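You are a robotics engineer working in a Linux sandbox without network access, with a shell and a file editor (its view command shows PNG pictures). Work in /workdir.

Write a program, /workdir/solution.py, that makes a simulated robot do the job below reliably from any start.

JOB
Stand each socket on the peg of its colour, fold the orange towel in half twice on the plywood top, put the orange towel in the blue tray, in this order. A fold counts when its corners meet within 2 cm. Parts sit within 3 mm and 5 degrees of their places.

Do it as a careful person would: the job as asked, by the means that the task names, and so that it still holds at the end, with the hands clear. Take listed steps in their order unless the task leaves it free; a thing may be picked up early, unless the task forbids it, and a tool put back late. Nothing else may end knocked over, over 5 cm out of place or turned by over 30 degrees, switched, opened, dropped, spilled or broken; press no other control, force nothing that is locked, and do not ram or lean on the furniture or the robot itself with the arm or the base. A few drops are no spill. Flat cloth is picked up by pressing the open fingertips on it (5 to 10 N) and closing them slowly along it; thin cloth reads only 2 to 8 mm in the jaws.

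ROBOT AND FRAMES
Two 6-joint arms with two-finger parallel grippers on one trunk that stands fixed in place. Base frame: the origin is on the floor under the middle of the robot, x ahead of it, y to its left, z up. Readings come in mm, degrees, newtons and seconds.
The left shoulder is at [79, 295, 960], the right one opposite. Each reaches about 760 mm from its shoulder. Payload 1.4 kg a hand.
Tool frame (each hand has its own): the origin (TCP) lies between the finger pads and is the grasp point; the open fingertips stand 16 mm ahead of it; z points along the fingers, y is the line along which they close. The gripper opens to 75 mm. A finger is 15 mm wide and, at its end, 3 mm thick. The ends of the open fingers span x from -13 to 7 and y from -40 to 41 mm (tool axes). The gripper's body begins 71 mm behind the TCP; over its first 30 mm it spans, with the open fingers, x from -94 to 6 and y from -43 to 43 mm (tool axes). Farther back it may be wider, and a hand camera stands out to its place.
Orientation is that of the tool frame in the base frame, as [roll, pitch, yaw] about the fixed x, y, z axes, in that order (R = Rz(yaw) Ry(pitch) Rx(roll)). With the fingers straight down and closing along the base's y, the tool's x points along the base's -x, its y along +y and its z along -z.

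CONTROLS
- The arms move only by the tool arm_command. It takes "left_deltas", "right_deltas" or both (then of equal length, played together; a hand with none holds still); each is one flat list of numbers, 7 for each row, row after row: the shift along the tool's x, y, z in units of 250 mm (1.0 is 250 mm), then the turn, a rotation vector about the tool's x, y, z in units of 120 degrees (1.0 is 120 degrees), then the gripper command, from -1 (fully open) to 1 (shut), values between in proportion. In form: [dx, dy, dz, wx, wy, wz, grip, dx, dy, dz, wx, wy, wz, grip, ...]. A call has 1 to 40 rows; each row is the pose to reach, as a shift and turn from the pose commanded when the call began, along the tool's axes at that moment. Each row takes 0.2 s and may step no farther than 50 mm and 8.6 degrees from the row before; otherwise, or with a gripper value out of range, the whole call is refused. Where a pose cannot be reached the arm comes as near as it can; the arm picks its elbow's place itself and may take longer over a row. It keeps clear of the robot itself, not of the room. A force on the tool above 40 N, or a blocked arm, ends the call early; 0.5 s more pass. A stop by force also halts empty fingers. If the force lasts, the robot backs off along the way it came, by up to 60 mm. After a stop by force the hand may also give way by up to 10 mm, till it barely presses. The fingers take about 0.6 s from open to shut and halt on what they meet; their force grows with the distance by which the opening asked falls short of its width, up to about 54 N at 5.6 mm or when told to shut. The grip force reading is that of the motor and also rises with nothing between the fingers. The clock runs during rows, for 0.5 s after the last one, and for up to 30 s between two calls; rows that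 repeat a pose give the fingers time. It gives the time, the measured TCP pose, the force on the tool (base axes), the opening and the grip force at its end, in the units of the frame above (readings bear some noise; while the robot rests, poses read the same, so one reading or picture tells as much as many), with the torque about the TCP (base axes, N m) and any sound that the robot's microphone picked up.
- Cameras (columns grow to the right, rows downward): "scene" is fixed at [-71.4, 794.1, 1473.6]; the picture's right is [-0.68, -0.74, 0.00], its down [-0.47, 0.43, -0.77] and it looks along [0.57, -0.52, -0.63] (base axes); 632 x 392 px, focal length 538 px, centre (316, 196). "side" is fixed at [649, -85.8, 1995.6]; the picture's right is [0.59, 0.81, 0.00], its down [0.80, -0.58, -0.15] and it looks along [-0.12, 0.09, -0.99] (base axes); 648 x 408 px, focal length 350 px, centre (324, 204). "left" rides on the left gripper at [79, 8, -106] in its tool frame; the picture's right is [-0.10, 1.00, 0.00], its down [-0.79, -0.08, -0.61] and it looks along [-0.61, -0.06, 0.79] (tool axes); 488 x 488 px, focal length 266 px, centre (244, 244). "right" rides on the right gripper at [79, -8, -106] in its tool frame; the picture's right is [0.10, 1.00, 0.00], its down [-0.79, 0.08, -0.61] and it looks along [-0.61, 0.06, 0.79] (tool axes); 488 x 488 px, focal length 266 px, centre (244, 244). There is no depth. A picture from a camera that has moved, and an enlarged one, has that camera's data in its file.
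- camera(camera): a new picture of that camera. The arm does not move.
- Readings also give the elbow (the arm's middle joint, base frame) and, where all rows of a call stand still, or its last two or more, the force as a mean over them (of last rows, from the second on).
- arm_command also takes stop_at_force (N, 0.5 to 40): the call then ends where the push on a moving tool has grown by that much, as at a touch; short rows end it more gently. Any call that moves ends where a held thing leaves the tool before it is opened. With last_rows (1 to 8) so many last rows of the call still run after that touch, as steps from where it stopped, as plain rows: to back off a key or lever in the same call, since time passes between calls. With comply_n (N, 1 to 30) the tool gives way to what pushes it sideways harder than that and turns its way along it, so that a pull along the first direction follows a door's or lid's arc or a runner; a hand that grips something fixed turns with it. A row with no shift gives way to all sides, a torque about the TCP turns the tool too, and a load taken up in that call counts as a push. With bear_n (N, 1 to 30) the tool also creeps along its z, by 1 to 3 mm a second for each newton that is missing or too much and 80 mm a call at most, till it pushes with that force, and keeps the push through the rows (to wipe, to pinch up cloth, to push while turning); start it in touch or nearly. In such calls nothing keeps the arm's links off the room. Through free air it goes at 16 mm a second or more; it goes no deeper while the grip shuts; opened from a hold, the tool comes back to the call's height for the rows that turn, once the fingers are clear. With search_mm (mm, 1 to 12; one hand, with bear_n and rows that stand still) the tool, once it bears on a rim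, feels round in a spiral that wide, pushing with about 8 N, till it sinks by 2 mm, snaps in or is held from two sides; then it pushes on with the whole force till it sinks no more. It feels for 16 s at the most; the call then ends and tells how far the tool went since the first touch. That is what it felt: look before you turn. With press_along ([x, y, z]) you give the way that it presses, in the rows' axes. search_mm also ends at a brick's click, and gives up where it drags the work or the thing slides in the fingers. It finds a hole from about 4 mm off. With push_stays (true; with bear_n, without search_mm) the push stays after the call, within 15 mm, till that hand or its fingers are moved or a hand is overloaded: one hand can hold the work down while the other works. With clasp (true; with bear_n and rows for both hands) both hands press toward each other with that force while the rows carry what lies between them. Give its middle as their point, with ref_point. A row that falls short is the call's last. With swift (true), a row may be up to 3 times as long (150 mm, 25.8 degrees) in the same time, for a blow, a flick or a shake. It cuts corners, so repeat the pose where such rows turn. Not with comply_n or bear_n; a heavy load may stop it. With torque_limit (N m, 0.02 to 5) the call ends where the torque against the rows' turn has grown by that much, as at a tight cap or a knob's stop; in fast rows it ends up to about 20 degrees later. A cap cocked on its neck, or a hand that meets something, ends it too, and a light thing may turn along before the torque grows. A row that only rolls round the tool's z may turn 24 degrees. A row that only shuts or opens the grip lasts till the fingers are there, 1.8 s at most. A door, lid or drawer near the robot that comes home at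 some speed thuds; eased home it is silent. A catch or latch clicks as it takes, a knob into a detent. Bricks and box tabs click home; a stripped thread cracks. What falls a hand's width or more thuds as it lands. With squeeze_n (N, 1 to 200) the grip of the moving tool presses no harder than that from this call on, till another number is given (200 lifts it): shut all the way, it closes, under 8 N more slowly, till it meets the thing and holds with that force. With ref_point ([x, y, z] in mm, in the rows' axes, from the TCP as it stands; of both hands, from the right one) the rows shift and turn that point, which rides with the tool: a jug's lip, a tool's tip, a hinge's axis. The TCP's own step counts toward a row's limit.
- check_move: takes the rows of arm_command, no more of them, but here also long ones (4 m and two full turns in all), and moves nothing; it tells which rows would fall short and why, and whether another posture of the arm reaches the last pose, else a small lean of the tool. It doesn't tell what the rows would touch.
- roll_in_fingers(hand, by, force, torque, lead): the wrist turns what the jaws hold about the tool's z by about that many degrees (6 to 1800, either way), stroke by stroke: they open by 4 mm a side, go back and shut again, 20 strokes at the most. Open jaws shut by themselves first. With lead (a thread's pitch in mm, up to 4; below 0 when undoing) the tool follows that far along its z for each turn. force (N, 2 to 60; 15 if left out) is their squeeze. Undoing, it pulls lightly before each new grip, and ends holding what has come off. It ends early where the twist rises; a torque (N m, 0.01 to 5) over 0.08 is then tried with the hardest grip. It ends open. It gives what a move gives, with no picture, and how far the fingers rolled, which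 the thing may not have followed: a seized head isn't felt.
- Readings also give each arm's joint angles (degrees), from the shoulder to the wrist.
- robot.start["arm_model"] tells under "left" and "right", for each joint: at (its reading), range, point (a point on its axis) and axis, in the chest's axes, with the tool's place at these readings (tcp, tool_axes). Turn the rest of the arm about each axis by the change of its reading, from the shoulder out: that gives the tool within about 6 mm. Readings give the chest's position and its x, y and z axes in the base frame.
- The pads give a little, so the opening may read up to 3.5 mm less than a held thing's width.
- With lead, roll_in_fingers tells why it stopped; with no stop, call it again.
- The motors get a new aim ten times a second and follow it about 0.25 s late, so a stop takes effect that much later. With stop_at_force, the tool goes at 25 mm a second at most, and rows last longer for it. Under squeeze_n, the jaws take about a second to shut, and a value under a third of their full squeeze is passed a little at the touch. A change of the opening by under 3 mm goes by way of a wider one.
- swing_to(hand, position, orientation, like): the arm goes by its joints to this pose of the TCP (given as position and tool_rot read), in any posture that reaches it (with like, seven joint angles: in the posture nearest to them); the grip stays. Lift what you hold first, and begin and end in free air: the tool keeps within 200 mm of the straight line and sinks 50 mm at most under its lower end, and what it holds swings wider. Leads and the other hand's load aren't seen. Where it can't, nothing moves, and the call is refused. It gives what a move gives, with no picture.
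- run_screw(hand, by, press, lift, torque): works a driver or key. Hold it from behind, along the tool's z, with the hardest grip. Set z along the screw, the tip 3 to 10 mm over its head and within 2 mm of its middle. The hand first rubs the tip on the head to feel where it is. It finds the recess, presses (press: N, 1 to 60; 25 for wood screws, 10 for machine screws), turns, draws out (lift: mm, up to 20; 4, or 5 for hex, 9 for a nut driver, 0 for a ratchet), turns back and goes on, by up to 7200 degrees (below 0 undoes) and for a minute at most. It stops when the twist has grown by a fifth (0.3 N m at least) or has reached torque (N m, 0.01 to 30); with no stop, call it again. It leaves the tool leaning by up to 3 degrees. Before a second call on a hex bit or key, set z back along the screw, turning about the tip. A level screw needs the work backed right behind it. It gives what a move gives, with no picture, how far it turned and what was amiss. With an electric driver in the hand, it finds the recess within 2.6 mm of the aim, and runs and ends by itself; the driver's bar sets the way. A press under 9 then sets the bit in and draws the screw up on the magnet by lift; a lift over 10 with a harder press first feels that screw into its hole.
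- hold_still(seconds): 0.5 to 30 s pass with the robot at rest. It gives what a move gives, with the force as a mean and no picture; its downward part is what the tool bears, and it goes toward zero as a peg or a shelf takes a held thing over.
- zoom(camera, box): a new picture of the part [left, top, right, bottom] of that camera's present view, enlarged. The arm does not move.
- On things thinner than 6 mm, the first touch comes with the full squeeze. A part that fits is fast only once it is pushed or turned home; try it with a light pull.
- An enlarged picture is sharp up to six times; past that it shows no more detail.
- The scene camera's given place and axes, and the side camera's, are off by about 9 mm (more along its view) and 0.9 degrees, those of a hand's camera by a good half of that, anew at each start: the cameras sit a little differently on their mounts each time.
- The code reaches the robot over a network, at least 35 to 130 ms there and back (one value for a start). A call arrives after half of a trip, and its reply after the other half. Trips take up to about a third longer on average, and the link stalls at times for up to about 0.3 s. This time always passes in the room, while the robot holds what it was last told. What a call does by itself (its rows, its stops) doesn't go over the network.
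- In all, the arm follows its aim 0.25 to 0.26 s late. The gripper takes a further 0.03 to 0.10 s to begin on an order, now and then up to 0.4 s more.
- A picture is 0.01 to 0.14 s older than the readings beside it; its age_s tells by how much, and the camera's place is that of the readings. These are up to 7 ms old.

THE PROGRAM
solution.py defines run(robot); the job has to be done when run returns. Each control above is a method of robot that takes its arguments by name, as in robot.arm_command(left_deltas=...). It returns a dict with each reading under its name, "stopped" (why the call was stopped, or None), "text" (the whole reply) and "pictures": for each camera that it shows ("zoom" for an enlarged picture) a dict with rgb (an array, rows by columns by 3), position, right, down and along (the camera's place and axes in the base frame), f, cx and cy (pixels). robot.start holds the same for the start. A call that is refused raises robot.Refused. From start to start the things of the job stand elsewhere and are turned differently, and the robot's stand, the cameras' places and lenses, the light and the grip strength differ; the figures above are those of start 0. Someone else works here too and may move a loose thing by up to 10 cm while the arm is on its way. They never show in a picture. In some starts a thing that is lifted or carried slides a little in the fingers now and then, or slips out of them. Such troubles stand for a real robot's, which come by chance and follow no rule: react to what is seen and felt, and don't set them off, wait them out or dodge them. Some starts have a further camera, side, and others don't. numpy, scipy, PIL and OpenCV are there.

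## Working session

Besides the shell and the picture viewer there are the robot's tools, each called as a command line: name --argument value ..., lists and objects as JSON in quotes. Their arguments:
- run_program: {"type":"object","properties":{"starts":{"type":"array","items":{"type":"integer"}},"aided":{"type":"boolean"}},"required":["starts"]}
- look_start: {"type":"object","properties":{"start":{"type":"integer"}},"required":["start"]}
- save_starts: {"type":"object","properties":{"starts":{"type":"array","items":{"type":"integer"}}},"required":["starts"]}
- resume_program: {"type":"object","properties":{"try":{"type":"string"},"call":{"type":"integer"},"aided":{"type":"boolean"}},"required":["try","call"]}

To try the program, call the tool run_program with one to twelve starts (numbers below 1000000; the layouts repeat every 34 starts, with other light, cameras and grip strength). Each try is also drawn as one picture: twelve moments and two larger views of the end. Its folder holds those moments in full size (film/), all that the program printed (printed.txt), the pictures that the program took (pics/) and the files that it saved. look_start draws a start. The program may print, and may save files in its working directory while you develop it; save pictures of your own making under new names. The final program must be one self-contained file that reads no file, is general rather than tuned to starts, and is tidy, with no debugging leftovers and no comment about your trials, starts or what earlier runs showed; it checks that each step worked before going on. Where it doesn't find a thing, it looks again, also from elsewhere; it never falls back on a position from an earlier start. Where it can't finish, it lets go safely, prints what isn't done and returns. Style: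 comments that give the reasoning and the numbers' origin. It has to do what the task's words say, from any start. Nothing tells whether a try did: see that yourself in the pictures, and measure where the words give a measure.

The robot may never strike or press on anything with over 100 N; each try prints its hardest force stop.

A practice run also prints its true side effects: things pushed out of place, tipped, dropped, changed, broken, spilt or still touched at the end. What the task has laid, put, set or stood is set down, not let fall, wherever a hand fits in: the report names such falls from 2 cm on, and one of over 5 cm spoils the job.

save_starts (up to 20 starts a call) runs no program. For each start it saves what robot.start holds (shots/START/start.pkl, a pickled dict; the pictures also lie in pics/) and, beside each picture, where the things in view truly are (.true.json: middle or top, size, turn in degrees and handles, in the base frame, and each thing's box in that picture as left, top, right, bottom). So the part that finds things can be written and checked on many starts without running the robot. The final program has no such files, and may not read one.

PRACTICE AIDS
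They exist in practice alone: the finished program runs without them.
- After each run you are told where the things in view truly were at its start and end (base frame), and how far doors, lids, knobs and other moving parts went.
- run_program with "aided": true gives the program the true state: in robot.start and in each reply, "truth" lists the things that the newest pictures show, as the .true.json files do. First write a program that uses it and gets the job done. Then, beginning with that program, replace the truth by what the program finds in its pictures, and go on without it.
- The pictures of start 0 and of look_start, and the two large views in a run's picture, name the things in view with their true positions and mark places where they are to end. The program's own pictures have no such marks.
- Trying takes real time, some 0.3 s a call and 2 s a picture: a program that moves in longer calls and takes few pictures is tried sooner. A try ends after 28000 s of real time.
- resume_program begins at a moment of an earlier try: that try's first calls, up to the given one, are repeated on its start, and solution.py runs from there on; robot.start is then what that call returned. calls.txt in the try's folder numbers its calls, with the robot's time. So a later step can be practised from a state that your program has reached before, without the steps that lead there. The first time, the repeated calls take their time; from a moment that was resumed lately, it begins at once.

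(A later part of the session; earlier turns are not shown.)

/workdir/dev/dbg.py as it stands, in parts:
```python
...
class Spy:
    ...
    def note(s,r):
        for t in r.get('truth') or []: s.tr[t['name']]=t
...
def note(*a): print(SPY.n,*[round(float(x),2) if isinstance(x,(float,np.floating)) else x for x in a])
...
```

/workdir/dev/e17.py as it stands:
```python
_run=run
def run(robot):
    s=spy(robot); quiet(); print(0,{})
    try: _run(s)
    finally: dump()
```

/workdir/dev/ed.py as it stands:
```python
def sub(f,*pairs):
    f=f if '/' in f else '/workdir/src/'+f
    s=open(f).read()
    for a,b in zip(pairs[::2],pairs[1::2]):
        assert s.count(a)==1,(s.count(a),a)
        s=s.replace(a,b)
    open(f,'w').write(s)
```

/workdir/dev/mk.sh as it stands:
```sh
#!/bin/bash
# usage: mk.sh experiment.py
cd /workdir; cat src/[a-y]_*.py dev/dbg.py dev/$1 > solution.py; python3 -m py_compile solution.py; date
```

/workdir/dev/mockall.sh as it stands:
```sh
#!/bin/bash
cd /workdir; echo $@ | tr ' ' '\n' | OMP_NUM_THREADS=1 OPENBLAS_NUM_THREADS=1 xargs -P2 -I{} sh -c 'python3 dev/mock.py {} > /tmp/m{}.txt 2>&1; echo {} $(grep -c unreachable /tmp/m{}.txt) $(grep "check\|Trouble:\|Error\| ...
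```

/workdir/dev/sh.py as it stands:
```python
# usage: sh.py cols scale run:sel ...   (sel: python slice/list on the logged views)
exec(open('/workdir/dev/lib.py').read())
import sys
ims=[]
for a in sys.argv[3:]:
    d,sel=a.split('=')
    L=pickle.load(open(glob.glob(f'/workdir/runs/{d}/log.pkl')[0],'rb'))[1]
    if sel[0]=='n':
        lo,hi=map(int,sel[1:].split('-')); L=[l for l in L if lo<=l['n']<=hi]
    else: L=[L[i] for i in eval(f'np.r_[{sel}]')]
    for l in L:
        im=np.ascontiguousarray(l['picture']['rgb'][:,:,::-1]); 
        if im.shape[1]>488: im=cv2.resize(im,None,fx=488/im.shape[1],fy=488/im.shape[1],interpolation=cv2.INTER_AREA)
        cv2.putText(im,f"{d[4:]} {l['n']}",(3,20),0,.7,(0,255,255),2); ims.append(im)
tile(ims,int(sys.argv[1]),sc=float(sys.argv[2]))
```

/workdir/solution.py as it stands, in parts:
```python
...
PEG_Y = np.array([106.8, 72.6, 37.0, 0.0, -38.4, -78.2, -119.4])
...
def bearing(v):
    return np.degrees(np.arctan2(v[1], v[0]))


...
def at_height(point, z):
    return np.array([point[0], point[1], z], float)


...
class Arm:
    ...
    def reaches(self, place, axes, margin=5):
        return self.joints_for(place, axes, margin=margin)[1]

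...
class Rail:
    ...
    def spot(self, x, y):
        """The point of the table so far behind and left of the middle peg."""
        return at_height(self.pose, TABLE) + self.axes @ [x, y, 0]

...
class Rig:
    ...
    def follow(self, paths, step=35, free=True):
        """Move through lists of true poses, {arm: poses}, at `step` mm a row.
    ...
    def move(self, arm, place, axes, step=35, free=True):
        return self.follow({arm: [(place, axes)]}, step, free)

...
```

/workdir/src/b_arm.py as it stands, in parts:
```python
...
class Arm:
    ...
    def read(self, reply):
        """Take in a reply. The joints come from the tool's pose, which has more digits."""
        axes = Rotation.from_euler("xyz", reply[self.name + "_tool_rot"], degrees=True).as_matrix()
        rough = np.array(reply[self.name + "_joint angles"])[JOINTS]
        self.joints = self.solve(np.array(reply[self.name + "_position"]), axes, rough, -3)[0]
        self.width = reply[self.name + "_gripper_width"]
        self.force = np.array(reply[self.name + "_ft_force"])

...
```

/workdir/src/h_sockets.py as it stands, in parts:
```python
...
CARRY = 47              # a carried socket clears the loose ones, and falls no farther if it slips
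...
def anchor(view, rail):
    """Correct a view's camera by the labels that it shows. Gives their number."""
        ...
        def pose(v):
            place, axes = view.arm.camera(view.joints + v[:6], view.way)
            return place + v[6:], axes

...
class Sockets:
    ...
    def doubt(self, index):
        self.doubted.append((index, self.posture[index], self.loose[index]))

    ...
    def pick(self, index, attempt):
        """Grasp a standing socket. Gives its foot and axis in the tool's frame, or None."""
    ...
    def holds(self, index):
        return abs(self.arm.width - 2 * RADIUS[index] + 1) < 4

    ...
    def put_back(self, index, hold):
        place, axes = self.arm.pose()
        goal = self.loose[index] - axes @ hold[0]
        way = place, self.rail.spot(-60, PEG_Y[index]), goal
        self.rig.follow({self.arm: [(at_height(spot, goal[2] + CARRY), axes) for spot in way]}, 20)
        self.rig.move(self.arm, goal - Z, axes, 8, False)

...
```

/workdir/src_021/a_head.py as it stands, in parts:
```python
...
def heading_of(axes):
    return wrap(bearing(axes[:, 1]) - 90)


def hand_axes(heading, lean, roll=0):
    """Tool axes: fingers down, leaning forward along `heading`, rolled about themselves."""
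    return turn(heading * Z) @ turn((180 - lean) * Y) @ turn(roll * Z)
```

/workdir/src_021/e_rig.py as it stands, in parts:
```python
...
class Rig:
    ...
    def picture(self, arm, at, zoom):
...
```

```bash
cd /workdir && cat src/h_sockets.py
```

```text
# ---------------------------------------------------------------- setting the sockets

GRIP_HEIGHT = 33        # of the TCP over a socket's foot: the pads then cover its upper half
# Where to look for loose sockets, from the rail's middle, and from how far: first in front
# of it, then round about, then more closely.
SURVEY = ((-115, -80, 330), (-115, 160, 330), (-220, 40, 330), (-130, 320, 330), (-130, -240, 330),
          (0, 130, 300), (0, -110, 300), (-50, 0, 230), (-140, 110, 230), (-140, -60, 230))
CARRY = 47              # a carried socket clears the loose ones, and falls no farther if it slips
# The hand's parts that dip when it leans (tool frame): the body's edges and the camera.
HAND = np.array([[-94, y, z] for y in (-60, -20, 20, 60) for z in (-71, -115)] + [[95, 0, -106]])
# Leans before and after standing a socket up, with its top away from the hand (1) or toward it.
SWINGS = ((1, (-27, 42)), (-1, (38, -31)))
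UPRIGHT, FALLEN, FLIPPED = range(3)


def anchor(view, rail):
    """Correct a view's camera by the labels that it shows. Gives their number."""
    labels = {k: label_middle(view, rail.labels[k], rail.axes)
              for k in np.flatnonzero(view.shows(view.project(rail.labels)))}
    labels = {k: pixel for k, pixel in labels.items() if pixel is not None}
    if labels:
        def pose(v):
            place, axes = view.arm.camera(view.joints + v[:6], view.way)
            return place + v[6:], axes

        def misfit(v):
            return (view.project(rail.labels[list(labels)], pose(v)) - list(labels.values())).ravel()
        fit = np.zeros(9)
        for scale in (5, .6):
            fit = robust_fit(misfit, fit, lambda v: v / np.repeat([.15, .7], [6, 3]), scale, 3)
        view.place, view.axes = pose(fit)
    return len(labels)


class Sockets:
    """Takes the sockets from the table to their pegs."""

    def __init__(self, rig, arm, rail):
        self.rig, self.arm, self.rail = rig, arm, rail
        self.loose = {}                 # colour index: the point of the table under the socket
        self.posture, self.seated = {}, set()
        self.doubted = []               # (index, posture, point) that a close look did not bear out
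        self.used = []                  # (index, heading) at which a fallen socket was laid down

    def missing(self):
        return [index for index in range(len(COLOURS)) if index not in self.seated]

    def doubt(self, index):
        self.doubted.append((index, self.posture[index], self.loose[index]))

    def finds(self, view, middle):
        """What may be missing sockets in a view: colour index, posture, point and score."""
        for posture in UPRIGHT, FLIPPED:
            seated = self.rail.pegs[list(self.seated)]
            for index, (foot, score) in standing_sockets(view, middle, (160, 190), seated, posture == FLIPPED).items():
                raised = view.cast(view.project(foot + HEIGHT * Z), RAIL_TOP + HEIGHT) - HEIGHT * Z
                # From afar an upright socket can pass for a flipped one, so that is a last resort.
                yield (index, posture, raised if self.rail.covers(raised) else foot,
                       score * (.29 if posture == FLIPPED else 1))
        for index in self.missing():
            foot, axis, score = lying_socket(view, index, middle, 180, self.rail)
            if score > .3:
                yield index, FALLEN, foot + HEIGHT / 2 * axis - RADIUS[index] * Z, score

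    def survey(self, wanted):
        """Find the loose sockets anew, looking farther afield until the wanted one shows."""
        self.loose, self.posture, scores = {}, {}, dict.fromkeys(self.missing(), 0)
        for number, (x, y, distance) in enumerate(SURVEY):
            middle = self.rail.spot(x, y)
            view = self.rig.look_at(self.arm, middle, distance, 10, above=18)
            for index, posture, spot, score in self.finds(view, middle):
                score *= .25 ** sum(other[:2] == (index, posture) and length(spot - other[2]) < 15
                                    for other in self.doubted)
                if score > scores.get(index, np.inf):
                    self.loose[index], self.posture[index], scores[index] = spot, posture, score
            if number and scores[wanted] >= .3:
                break
        note('survey', number, {k: p for k, p in self.posture.items() if p}, {k: (int(length((p - tsock(k))[:2])), round(float(scores[k]), 1)) for k, p in self.loose.items()})  #D

    def grasp_axes(self, index, attempt):
        """A hand direction that suits the socket and its peg and keeps off the neighbours.

        A lean of 25 degrees lets the camera see under the held socket and reaches far pegs.
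        Each attempt prefers another side, in case the light hid the socket's edges.
        """
        arm, foot, peg = self.arm, self.loose[index], self.rail.pegs[index]

        def crowding(axes):
            fingers = foot + np.outer([1, -1], axes[:, 1]) * (RADIUS[index] + 10)
            return -min([12] + [length((fingers - other)[:, :2]).min() - RADIUS[k]
                                for k, other in self.loose.items() if k != index])
        for lean in (25, 30, 18, 35, 10, 2, 40, -6):
            if arm.reaches(peg + GRIP_HEIGHT * Z, hand_axes(bearing(peg - arm.base), lean)):
                options = [hand_axes(bearing(foot - arm.base) + swing, lean)
                           for swing in np.roll((0, 20, -20, 40, -40), -(attempt % 3))]
                for axes in sorted(options, key=crowding)[:2]:
                    if self.rig.can_reach(arm, foot + (GRIP_HEIGHT - 5) * Z - 8 * X, axes):
                        return axes
        raise Trouble(f"the {COLOURS[index]} socket is out of reach")

    def pick(self, index, attempt):
        """Grasp a standing socket. Gives its foot and axis in the tool's frame, or None."""
        rig, arm, guess = self.rig, self.arm, self.loose[index]
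        axes = self.grasp_axes(index, attempt)
        arm.grip = grip_for(2 * RADIUS[index] + 14)
        rig.move(arm, guess + 76 * Z, axes)
        view = rig.look(arm, guess + 22 * Z, 2)
        found = standing_sockets(view, guess, (18, 18))
        if index not in found:
            return None
        foot, _, agree = fit_socket(view, index, found[index][0], Z, [3, 3, .5, .5, .5, .01])
        if agree < .4:
            return None
        self.loose[index] = foot
        place = foot + GRIP_HEIGHT * Z + 1.5 * axes[:, 0]
        rig.settle(arm, place + 28 * Z, axes, 2.2)
        rig.move(arm, place, axes, 9)
        rig.open_to({arm: 0}, 2)
        place, axes = arm.pose()
        note(COLOURS[index], 'held', arm.width, axes.T @ (foot + GRIP_HEIGHT * Z - place), round(agree, 2))  #D
        return (axes.T @ (foot - place) * [1, 0, 1], axes.T @ Z) if self.holds(index) else None

    def holds(self, index):
        return abs(self.arm.width - 2 * RADIUS[index] + 1) < 4

    def see_held(self, index, hold):
        """Measure the held socket against the rail, both in one picture.

        Gives the socket in the tool's frame, and how far it is from sitting on its peg.
        """
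        (place, axes), peg = self.arm.pose(), self.rail.pegs[index]
        view = self.rig.look(self.arm, peg + 14 * Z, 2)
        foot, axis = place + axes @ hold[0], axes @ hold[1]
        best = fit_socket(view, index, foot, axis, [3, 2, 3, 3, 3, .01])
        if best[2] < .65:               # it has slid or swung between the pads
            for swing in (0, -10, 10, -20, 20, -30, 30):
                swung = turn(swing * axes[:, 1])
                for slide in (0, 3, 6, 9, 12, -3):
                    fit = fit_socket(view, index, place + swung @ (foot - place) - slide * Z,
                                     swung @ axis, [3, 2, 3, 6, 6, .01])
                    best = max(best, fit, key=lambda f: f[2])
        if best[2] > .45:
            foot, axis, _ = best
        in_view = view.axes.T @ (foot - view.place)
        labels = anchor(view, self.rail)
        over = view.place + view.axes @ in_view - peg
        note('  hover', axes.T @ (foot - place) - hold[0], axis[:2] * 57, round(best[2], 2), labels, over)  #D
        return (axes.T @ (foot - place), axes.T @ axis), over

    def set_down(self, index, hold):
        """Carry the held socket to its peg and lower it. Tells whether it went all the way."""
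        rig, arm, peg = self.rig, self.arm, self.rail.pegs[index]
        start, axes = arm.pose()
        x, y, _ = (start - self.rail.pegs[3]) @ self.rail.axes
        path = [(start + 12 * Z, axes), (start + CARRY * Z, axes)]
        axes = turn((bearing(peg - arm.base) - heading_of(axes)) * Z) @ axes
        place = at_height(peg, PEG_TOP + 7) - axes @ hold[0]
        # Seated sockets stand higher, so pass in front of them and come in squarely.
        way = [self.rail.spot(-60, y)] * int(x > -60) + [self.rail.spot(-60, PEG_Y[index]), place]
        rig.follow({arm: path + [(at_height(spot, start[2] + CARRY), axes) for spot in way] + [(place, axes)]}, 20)
        for _ in range(6):
            if not self.holds(index):
                break
            rig.settle(arm, place, axes, 2)
            hold, over = self.see_held(index, hold)
            place, axes = arm.pose()
            seat = place + axes @ hold[0] - over
            tilt = np.degrees(np.cross(axes @ hold[1], Z))
            axes = turn(tilt * (length(tilt) > 2)) @ axes
            place = seat + (PEG_TOP + 7 - RAIL_TOP) * Z - axes @ hold[0]
            if length(tilt) > 5 or length(over[:2]) > 6:
                continue
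            if length(tilt) > 2 or length(over[:2]) > .9:
                rig.settle(arm, place, axes, 1.2)
            # A socket that meets the peg's top skids forward, so err a little on the near side.
            rig.move(arm, seat - axes @ hold[0] - [.3, 0, 2], axes, 4, False)
            short = (arm.pose()[0] + axes @ hold[0] - seat)[2]
            note('  down', arm.pose()[0] + axes @ hold[0] - seat, arm.force)  #D
            if short < 4:
                return True
            rig.move(arm, place + 3 * Z, axes, 8)
        return False

    def let_go(self, index):
        """Open just enough to clear the socket, as its neighbours are close, and rise."""
        place, axes = self.arm.pose()
        self.rig.open_to({self.arm: 2 * RADIUS[index] + 6}, 2)
        self.rig.move(self.arm, at_height(place, max(place[2], TABLE + 92)), axes, 15)

    def put_back(self, index, hold):
        place, axes = self.arm.pose()
        goal = self.loose[index] - axes @ hold[0]
        way = place, self.rail.spot(-60, PEG_Y[index]), goal
        self.rig.follow({self.arm: [(at_height(spot, goal[2] + CARRY), axes) for spot in way]}, 20)
        self.rig.move(self.arm, goal - Z, axes, 8, False)

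    def is_seated(self, index, view):
        anchor(view, self.rail)
        peg = self.rail.pegs[index]
        foot, axis, agree = fit_socket(view, index, peg, Z, [3, 3, .5, 2, 2, .01])
        note('  seat', foot - peg, round(agree, 2), tsock(index) - [*TRAIL[:2], 0] - PEG_Y[index] * Y)  #D
        return agree > .5 and length(foot - peg) < 3.5 and axis[2] > np.cos(np.radians(5))

    def has_room(self, index, place, axes):
        """Whether the hand can take this low pose without touching the rail or a socket."""
        hand = place + HAND @ axes.T
        hand = hand[hand[:, 2] < RAIL_TOP + HEIGHT + 15]
        others = [*self.rail.pegs, *(spot for k, spot in self.loose.items() if k != index)]
        return (all((length((hand - other)[:, :2]) > 45).all() for other in others)
                and ((hand - self.rail.pegs[3]) @ self.rail.axes[:, 0] < 0).all()     # the leaflet is behind
                and abs(wrap(heading_of(axes) - bearing(place - self.arm.base))) < 102     # the wrist's roll
                and self.arm.reaches(place + CARRY * Z, axes, 1)
                and self.rig.can_reach(self.arm, place, axes))

    def free_place(self, index, heading, leans):
        """A bare spot in front of the rail, and a heading at which the hand can lean so there.

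        A socket comes to lie up to 10 mm and 8 degrees off, so room to spare is preferred.
        """
        spots = [self.rail.spot(x, y) for x in (-110, -140, -170) for y in range(-100, 161, 40)]
        spots = [spot for spot in spots if all(length(spot - other) > 60 or k == index
                                               for k, other in self.loose.items())]
        options = [(spot, way) for spot in spots for way in range(-90, 91, 15)]
        options.sort(key=lambda o: length(o[0] - self.loose[index]) + abs(o[1] - heading)
                     + 100 * self.used.count((index, o[1])))
        for spares in ((12, 8), (12, -8), (-8, 0)), ((0, 0),):
            for spot, way in options:
                if all(self.has_room(index, spot + [mm, 0, 20], hand_axes(way + angle, lean))
                       for lean in sorted(leans) for mm, angle in spares):
                    self.used.append((index, way))
                    return spot, way
        raise Trouble(f"there is no room to stand the {COLOURS[index]} socket up")

    def shift(self, index, first, second):
        """Grasp a socket in one pose of the hand and let go of it in another."""
        rig, arm = self.rig, self.arm

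        def above(place, axes):
            return tip_pose(arm, place + 85 * Z, hand_axes(heading_of(axes), 5))
        arm.grip = grip_for(2 * RADIUS[index] + 18)
        rig.follow({arm: [above(*first), (first[0] + CARRY * Z, first[1])]})
        rig.settle(arm, first[0] + 40 * Z, first[1], 2.5)
        rig.move(arm, *first, 9, False)
        rig.open_to({arm: 0}, 2)
        note('  fallen held', arm.width, arm.pose()[0] - first[0], arm.force)  #D
        # By way of the mean heading, since the wrist cannot turn round through the back.
        halfway = (first[0] + second[0]) / 2, hand_axes((heading_of(first[1]) + heading_of(second[1])) / 2, 5)
        try:
            if arm.width > RADIUS[index]:
                rig.follow({arm: [(place + CARRY * Z, axes) for place, axes in (first, halfway, second)]}, 25)
            if arm.width > RADIUS[index]:
                rig.move(arm, *second, 6, False)
                note('  fallen put', arm.width, arm.pose()[0] - second[0], arm.force)  #D
        finally:
            rig.open_to({arm: 2 * RADIUS[index] + 12}, 4)
            place, axes = arm.pose()
            rig.follow({arm: [(place + 20 * Z - 15 * axes[:, 2], axes), (place + CARRY * Z, axes),
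                              above(place, axes)]}, 15)

    def swing(self, index, grasp, end, axis, lean):
        """Grasp a socket, swing the hand to `lean`, and set it down on the rim of that `end`."""
        place, axes = grasp
        spot, heading = self.free_place(index, heading_of(axes), [lean])
        swing = hand_axes(heading, lean) @ axes.T
        rim = RADIUS[index] * length((swing @ axis)[:2])
        note('  swing', lean, spot, heading)  #D
        self.shift(index, grasp, (spot + (rim - 1 + swing[2] @ (place - end)) * Z, swing @ axes))

    def stand_up(self, index):
        """Put a fallen socket back on its foot.

        The gripper's body and the camera leave the hand a swing of only 69 degrees over the
        table. That does: from 21 degrees a socket rocks onto its foot, as it topples at 30.
        Where there is no room for the swing, or on the rail, whose labels confuse the view of
        it, the socket is laid somewhere else instead.
        """
        spot = self.loose[index]
        view = self.rig.look_at(self.arm, spot + 12 * Z, 230, -5, zoom=2)
        foot, axis, score = lying_socket(view, index, spot, 45, self.rail)
        note('fallen', index, score, foot, axis, tsock(index) + 19 * Z)  #D
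        if score < .25:
            return self.doubt(index)
        # Beside the rail a finger has no room, so it is made to roll the socket off as it shuts.
        for side in np.outer([1, -1], np.cross(axis, Z)):
            foot = foot - 5 * side * self.rail.covers(foot + 24 * axis + (RADIUS[index] + 12) * side)

        def grasp(sense, lean):         # the fingers reach 7 mm past the widest part
            axes = hand_axes(bearing(sense * axis), lean)
            return foot + 24 * axis + 9 * axes[:, 2] / axes[2, 2], axes
        for sense, leans in SWINGS:
            if foot[2] < RAIL_TOP + 8 and self.has_room(index, *grasp(sense, leans[0])):
                return self.swing(index, grasp(sense, leans[0]), foot, axis, leans[1])
        for lean in 5, 25, -10, 38:
            for sense, leans in SWINGS:
                place, axes = grasp(sense, lean)
                if self.has_room(index, place, axes):
                    spot, heading = self.free_place(index, bearing(sense * axis), leans)
                    note('  shift', leans, spot, heading)  #D
                    height = place[2] - foot[2] + RADIUS[index]
                    return self.shift(index, (place, axes), (spot + height * Z, hand_axes(heading, lean)))
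        raise Trouble(f"the hand has no room at the fallen {COLOURS[index]} socket")

    def tip_over(self, index):
        """Lay a socket that stands on its head on its side, from where it can be stood up."""
        spot = self.loose[index]
        view = self.rig.look_at(self.arm, spot + 20 * Z, 200, 15, zoom=2)
        found = standing_sockets(view, spot, (25, 25), flipped=True)
        if index not in found or index in standing_sockets(view, spot, (25, 25)):
            return self.doubt(index)
        head = found[index][0]
        note('flipped', index, head - tsock(index))  #D
        for heading in sorted(range(-90, 91, 15), key=abs):
            for before, after in (38, -22), (-20, 40):
                grasp = head + 28 * Z, hand_axes(heading, before)
                if self.has_room(index, *grasp):
                    return self.swing(index, grasp, head, Z, after)
        raise Trouble(f"the hand has no room at the flipped {COLOURS[index]} socket")

    def bring(self, index, attempt):
        """Take an upright socket to its peg. Tells whether it is then seen to sit there."""
        peg = self.rail.pegs[index]
        if length(self.loose[index] - peg) < 12 and self.is_seated(index, self.look_at_peg(index)):
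            return True
        hold, placed = self.pick(index, attempt), False
        try:
            placed = hold and self.set_down(index, hold)
        finally:
            if not hold:
                self.doubt(index)
            elif not placed and self.holds(index):
                self.put_back(index, hold)
            self.let_go(index)
        return (length(self.arm.pose()[0] - peg) < 100
                and self.is_seated(index, self.rig.look(self.arm, peg + 14 * Z, 2)))

    def seat(self, index, may_turn):
        """Work at one socket, looking afresh after each step, until it sits on its peg."""
        for attempt in range(6 if may_turn else 3):
            if attempt or index not in self.loose:
                self.survey(index)
            posture = self.posture.get(index)
            if posture == UPRIGHT:
                if self.bring(index, attempt):
                    self.seated.add(index)
                    del self.loose[index]
                    return
            elif posture == FALLEN and may_turn:
                self.stand_up(index)
            elif posture == FLIPPED and may_turn:
                self.tip_over(index)
            else:
                return

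    def look_at_peg(self, index):
        return self.rig.look_at(self.arm, self.rail.pegs[index] + 14 * Z, 220, 15, zoom=1.5)

    def check(self):
        """Look along the rail and note anew which sockets are on their pegs."""
        self.seated = set()
        for index in (1, 4, 6, 0, 2, 3, 5):
            if index not in self.seated:
                view = self.look_at_peg(index)
                self.seated |= {k for k in self.missing() if abs(k - index) < 2 and self.is_seated(k, view)}
        note('check', self.seated)  #D

    def run(self):
        for sweep in range(4):
            for index in self.missing():        # smallest first, as on the leaflet
                try:
                    self.seat(index, sweep > 0)     # fallen ones wait until the table is clear
                except Trouble as trouble:
                    print(trouble)
            self.check()
            if not self.missing():
                return
        raise Trouble("not on their pegs: " + ", ".join(COLOURS[index] for index in self.missing()))
```

```bash
cd /workdir && sed -n 4,22p runs/024_start211/out.txt | cut -c1-200; python3 dev/sh.py 4 0.75 024_start211=n30-66
```

```text
34 orange held 20.9 [-2.1 -0.9  0.1] 1.0
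39   hover [14.2  0.5 -8.1] [31.5 -0.9] 0.47 1 [-27.9   0.1  12.3]
43   hover [0. 0. 0.] [ 1.8 -0.1] 0.3 2 [ 0.2  0.8 22.1]
44   down [ 4.5  0.7 10.2] [-4.6  1.   7.1]
47 swinging 1.47
49   hover [12.6  0.1 -7. ] [23.   2.1] 0.47 2 [-13.6  -1.2  17.9]
51   hover [-0.  0.  0.] [1.  0.2] 0.42 2 [ 0.2 -0.3 18.5]
  [52 row 6 (left hand): the force on the tool passed its limit at 40 N (the readings are from after the stop)]
52   down [-0.3  0.3 18. ] [ 0.8 -0.6  3.1]
55   hover [ 0.  0. -0.] [1.2 0.2] 0.37 2 [ 0.3  1.  20.7]
  [57 row 6 (left hand): the force on the tool passed its limit at 40 N (the readings are from after the stop)]
57   down [-0.4  0.9 17.6] [ 0.1 -1.   1.4]
60   hover [ 0.  0. -0.] [1.3 0.2] 0.41 2 [-0.5  0.3 18.5]
  [61 row 6 (left hand): the force on the tool passed its limit at 41 N (the readings are from after the stop)]
61   down [-1.   0.5 16.3] [-0.2 -0.5  2. ]
the left arm does not reach far enough
69 purple held 20.9 [-1.9  1.1 -1.6] 0.94
73   hover [ 1.1 -0.1 -0.7] [0.2 0.1] 0.79 2 [-1.2 -0.2 23.5]
76   down [-0.6  0.7 -0.2] [-2.9 -0.4  3.1]
```

View /workdir/view/a.png

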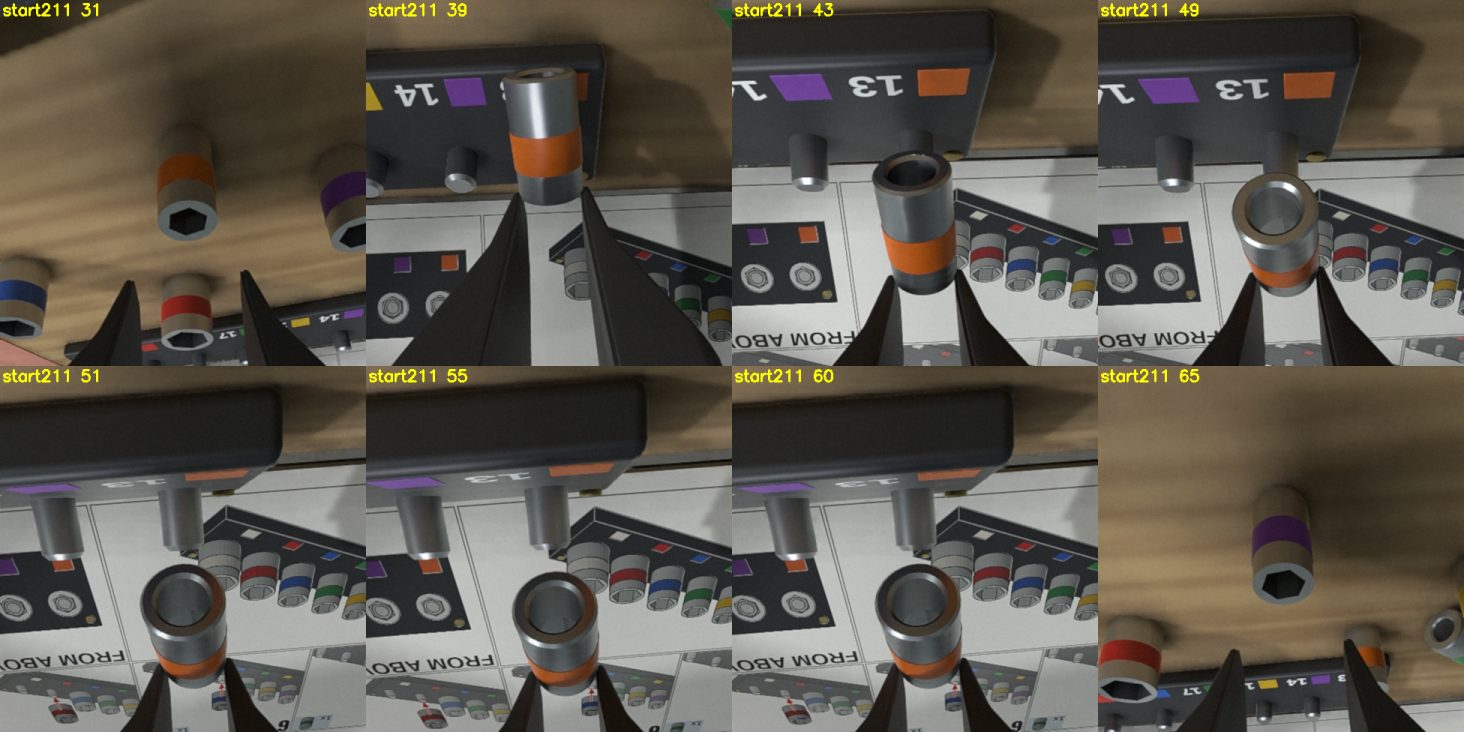

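```bash
cd /workdir && python3 - <<'E'
import glob,re,os,numpy as np
def vecs(l): return [np.array(x.split(),float) for x in re.findall(r'\[([^\[\],]*)\]',l)]
n=0
for f in sorted(glob.glob('runs/0[12]*_start*/out.txt')):
    T=open(f).read().splitlines()
    if any('hover' in l for l in T): n+=1
    for i,l in enumerate(T):
        if 'hover' in l:
            try: v=vecs(l)
            except: continue
            if len(v)>1 and np.hypot(*v[1][:2])>7: print(f[5:17],' '.join(l.split()),'||',' | '.join(' '.join(x.split())[:50] for x in T[i+1:i+3]))
print(n)
E
```

```text
014_start85/ 99 hover [7.1 1.2 2.5] [-7. -1.1] 0.82 3 [-3.4 0.7 14.2] || 101 hover [ 0.1 0.1 -0.1] [-0.1 -0.1] 0.83 3 [-0.6 | 102 down [-1.2 0.1 -0. ] [-2. -0.5 1.8]
024_start211 39 hover [14.2 0.5 -8.1] [31.5 -0.9] 0.47 1 [-27.9 0.1 12.3] || 43 hover [0. 0. 0.] [ 1.8 -0.1] 0.3 2 [ 0.2 0.8 22 | 44 down [ 4.5 0.7 10.2] [-4.6 1. 7.1]
024_start211 49 hover [12.6 0.1 -7. ] [23. 2.1] 0.47 2 [-13.6 -1.2 17.9] || 51 hover [-0. 0. 0.] [1. 0.2] 0.42 2 [ 0.2 -0.3 18 | [52 row 6 (left hand): the force on the tool passe
119
```

```bash
cd /workdir && cat src/a_head.py | sed -n 1,120p; grep -n "hold" dev/*.py | grep -v "^dev/e[0-9]\|^dev/old" | head
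```

```text
"""Stand seven sockets on their pegs, fold a towel in half twice and lay it in a tray.

The arms are soft and their readings are off by degrees, so each arm first calibrates itself
with its hand camera, and every grasp and placement is aimed from a fresh, close picture.
Lengths are in mm and angles in degrees, in the base frame unless a comment says otherwise.
"""
import cv2
import numpy as np
from scipy.spatial.transform import Rotation

# The sizes and colours of the things, as measured in calibrated hand camera pictures.
TABLE = 735.0                           # height of the plywood top
COLOURS = ("orange", "purple", "yellow", "green", "blue", "red", "white")   # in the rail's order
# Hue, its spread and the least saturation of the labels and bands.
HUE = {"orange": (22, 8, .62), "purple": (280, 28, .33), "yellow": (46, 9, .62),
       "green": (125, 40, .3), "blue": (223, 20, .33), "red": (2, 10, .55)}
BAND_TINT = np.array([-54, 65, -86, -151, 112, -4])     # direction of band / steel in log colour
RADIUS = np.array([10.9, 10.9, 11.4, 12.2, 13.6, 15.3, 16.7])               # of each socket
HEIGHT = 38.0                           # of every socket
BAND = (16.0, 28.3)                     # the coloured band's edges over the socket's foot
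RAIL_TOP = TABLE + 12.3
PEG_TOP = RAIL_TOP + 15
# In the rail's frame, which starts at the middle peg: its outline, pegs and square labels.
RAIL_MIDDLE, RAIL_HALF = np.array([-10, -7.5]), np.array([30, 132.5])
PEG_Y = np.array([106.8, 72.6, 37.0, 0.0, -38.4, -78.2, -119.4])
LABEL_FROM_PEG = np.array([-30.5, 8.0])
LABEL_HALF = 6.1
TOWEL_AREA = 370 * 320
TRAY_AREA = 270 * 260
TRAY_RIM = 30                           # height over the table

X, Y, Z = np.eye(3)


class Trouble(Exception):
    """A step cannot be finished."""


def unit(v):
    return v / (np.linalg.norm(v, axis=-1, keepdims=True) + 1e-12)


def length(v):
    return np.linalg.norm(v, axis=-1)


def turn(vector):
    """Rotation matrix of a rotation vector in degrees."""
    return cv2.Rodrigues(np.radians(np.asarray(vector, float)))[0]


def turn_vector(matrix):
    return Rotation.from_matrix(matrix).as_rotvec(degrees=True)


def bearing(v):
    return np.degrees(np.arctan2(v[1], v[0]))


def wrap(angle, period=360):
    return (angle + period / 2) % period - period / 2


def at_height(point, z):
    return np.array([point[0], point[1], z], float)


def heading_of(axes):
    return wrap(bearing(axes[:, 1]) - 90)


def hand_axes(heading, lean, roll=0):
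    """Tool axes: fingers down, leaning forward along `heading`, rolled about themselves."""
    return turn(heading * Z) @ turn((180 - lean) * Y) @ turn(roll * Z)


dev/_res.py:8:    s=spy(robot); s.start=start; s.note(start); rig=Rig(s); r=s.hold_still(seconds=.5)
dev/base.py:19:    def move(s, h, p, R=None, grip=None, step=40, hold=1, tag='', **kw):
dev/base.py:26:        for i in list(range(1, n+1)) + [n]*hold:
dev/dbg.py:31:    SPY.hold_still(seconds=0.5); t=SPY.tr['orange towel']; return np.array(t['own_corners'])
dev/mkres.py:15:    s=spy(robot); s.start=start; s.note(start); rig=Rig(s); r=s.hold_still(seconds=.5)
dev/mock.py:28:    def hold_still(s,**k): return s.reply()
```

```bash
cd /workdir && cp -r src src_024 && python3 - <<'E'
exec(open('/workdir/dev/ed.py').read())
sub('src/h_sockets.py',
'''        self.used = []                  # (index, heading) at which a fallen socket was laid down
''','''        self.used = []                  # (index, heading) at which a fallen socket was laid down
        self.foot = self.axis = None    # of the socket in the hand, in the tool's frame
''',
'''"""Grasp a standing socket. Gives its foot and axis in the tool's frame, or None."""''',
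'''"""Grasp a standing socket. Tells whether the hand holds it."""''',
'''        if index not in found:
            return None
        foot, _, agree''','''        if index not in found:
            return False
        foot, _, agree''',
'''        if agree < .4:
            return None
''','''        if agree < .4:
            return False
''',
'''        return (axes.T @ (foot - place) * [1, 0, 1], axes.T @ Z) if self.holds(index) else None
''','''        self.foot, self.axis = axes.T @ (foot - place) * [1, 0, 1], axes.T @ Z
        return self.holds(index)
''',
'''    def see_held(self, index, hold):
        """Measure the held socket against the rail, both in one picture.

        Gives the socket in the tool's frame, and how far it is from sitting on its peg.
        """''','''    def upright_lean(self):
        """The hand's lean at which the held socket is upright."""
        return np.degrees(np.arctan2(-self.axis[0], -self.axis[2]))

    def see_held(self, index):
        """Measure the held socket against the hand and against the rail, in one picture.
        Gives how far it is from sitting on its peg."""''',
'''place + axes @ hold[0], axes @ hold[1]
''','''place + axes @ self.foot, axes @ self.axis
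''',
'''axes.T @ (foot - place) - hold[0], axis[:2] * 57''','''axes.T @ (foot - place) - self.foot, axis[:2] * 57''',
'''        return (axes.T @ (foot - place), axes.T @ axis), over

    def set_down(self, index, hold):''','''        self.foot, self.axis = axes.T @ (foot - place), axes.T @ axis
        return over

    def set_down(self, index):''',
'''PEG_TOP + 7) - axes @ hold[0]''','''PEG_TOP + 7) - axes @ self.foot''',
'''            hold, over = self.see_held(index, hold)
            place, axes = arm.pose()
            seat = place + axes @ hold[0] - over
            tilt = np.degrees(np.cross(axes @ hold[1], Z))
''','''            over = self.see_held(index)
            if self.upright_lean() > 46:        # the camera would come down on the loose sockets
                break
            place, axes = arm.pose()
            seat = place + axes @ self.foot - over
            tilt = np.degrees(np.cross(axes @ self.axis, Z))
''',
'''RAIL_TOP) * Z - axes @ hold[0]''','''RAIL_TOP) * Z - axes @ self.foot''',
'''seat - axes @ hold[0] - [.3''','''seat - axes @ self.foot - [.3''',
'''            short = (arm.pose()[0] + axes @ hold[0] - seat)[2]
            note('  down', arm.pose()[0] + axes @ hold[0] - seat''','''            short = (arm.pose()[0] + axes @ self.foot - seat)[2]
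            note('  down', arm.pose()[0] + axes @ self.foot - seat''',
'''    def put_back(self, index, hold):
        place, axes = self.arm.pose()
        goal = self.loose[index] - axes @ hold[0]
''','''    def put_back(self, index):
        """Stand the held socket where it came from, as upright as the hand's lean allows."""
        place, axes = self.arm.pose()
        axes = hand_axes(heading_of(axes), min(self.upright_lean(), 42))
        goal = self.loose[index] - axes @ self.foot
''',
'''        hold, placed = self.pick(index, attempt), False
        try:
            placed = hold and self.set_down(index, hold)
        finally:
            if not hold:
                self.doubt(index)
            elif not placed and self.holds(index):
                self.put_back(index, hold)''','''        held, placed = self.pick(index, attempt), False
        try:
            placed = held and self.set_down(index)
        finally:
            if not held:
                self.doubt(index)
            elif not placed and self.holds(index):
                self.put_back(index)''')
E
grep -n "hold\b\|hold\[" src/h_sockets.py; grep -n "labels" src/h_sockets.py
```

```text
17:    """Correct a view's camera by the labels that it shows. Gives their number."""
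18:    labels = {k: label_middle(view, rail.labels[k], rail.axes)
19:              for k in np.flatnonzero(view.shows(view.project(rail.labels)))}
20:    labels = {k: pixel for k, pixel in labels.items() if pixel is not None}
21:    if labels:
27:            return (view.project(rail.labels[list(labels)], pose(v)) - list(labels.values())).ravel()
32:    return len(labels)
149:        labels = anchor(view, self.rail)
151:        note('  hover', axes.T @ (foot - place) - self.foot, axis[:2] * 57, round(best[2], 2), labels, over)  #D
283:        Where there is no room for the swing, or on the rail, whose labels confuse the view of
```

```bash
cd /workdir && python3 - <<'E'
exec(open('/workdir/dev/ed.py').read())
s=open('src/h_sockets.py').read()
a=s.index('    def put_back'); b=s.index('    def is_seated')
s=s[:a]+'''    def put_back(self, index):
        """Stand the held socket where it came from, as upright as the hand can lean there."""
        arm, spot, (place, axes) = self.arm, self.loose[index], self.arm.pose()
        for lean in sorted(range(-6, 43, 2), key=lambda lean: abs(lean - self.upright_lean())):
            there = hand_axes(bearing(spot - arm.base), lean)
            above = spot + CARRY * Z - there @ self.foot
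            if arm.reaches(above, there, 1) and arm.reaches(above - CARRY * Z, there, 1):
                break
        way = [(at_height(point, above[2]), axes) for point in (place, self.rail.spot(-60, PEG_Y[index]))]
        self.rig.follow({arm: way + [(above, there)]}, 20)
        self.rig.move(arm, above - (CARRY + 1) * Z, there, 8, False)

'''+s[b:]
open('src/h_sockets.py','w').write(s)
sub('src/h_sockets.py',' Gives their number."""','"""','''        view.place, view.axes = pose(fit)
    return len(labels)
''','''        view.place, view.axes = pose(fit)
''','labels = anchor(view, self.rail)','anchor(view, self.rail)','round(best[2], 2), labels, over','round(best[2], 2), over')
E
cat > dev/unused.py <<'E'
import ast,sys,re
src=open(sys.argv[1]).read(); t=ast.parse(src)
for f in ast.walk(t):
    if isinstance(f,ast.FunctionDef):
        st={n.id for n in ast.walk(f) if isinstance(n,ast.Name) and isinstance(n.ctx,ast.Store)}|{a.arg for a in f.args.args}
        ld={n.id for n in ast.walk(f) if isinstance(n,ast.Name) and isinstance(n.ctx,ast.Load)}
        u=st-ld-{'_','self'}
        if u: print(f.name,u)
        if len(re.findall(r'\b'+f.name+r'\b',src))<2 and f.name not in('run','__init__'): print('never called',f.name)
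for n in t.body:
    if isinstance(n,ast.Assign):
        for x in ast.walk(n):
            if isinstance(x,ast.Name) and isinstance(x.ctx,ast.Store) and len(re.findall(r'\b'+x.id+r'\b',src))<2: print('unused const',x.id)
E
cat dev/final.sh; bash dev/final.sh; python3 dev/unused.py solution.py; wc solution.py
```

```text
#!/bin/bash
cd /workdir; cat src/[a-y]_*.py | grep -v '#D$' > solution.py; python3 -m py_compile solution.py; grep -nE "VAR|note\(|gaps\(|tw\(|SPY|#D|open\(" solution.py; wc solution.py; date
 1767 11570 89139 solution.py
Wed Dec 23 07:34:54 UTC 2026
 1767 11570 89139 solution.py
```

```bash
cd /workdir && bash dev/mk.sh e17.py && bash dev/mockall.sh 22 23 2>&1 | tail -3
```

```text
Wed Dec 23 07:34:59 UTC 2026
22 0 126 check {0, 1, 2, 3, 4, 5, 6} 212 inside [394.4 217.7 247.9 424.6] 234 inside [-36.7 -27.6 -37.4 -28. ]
23 0 127 check {0, 1, 2, 3, 4, 5, 6} 213 inside [486.8 307.5 293.6 472.9] 235 inside [-35.2 -46.6 -35.3 -47.2]
```

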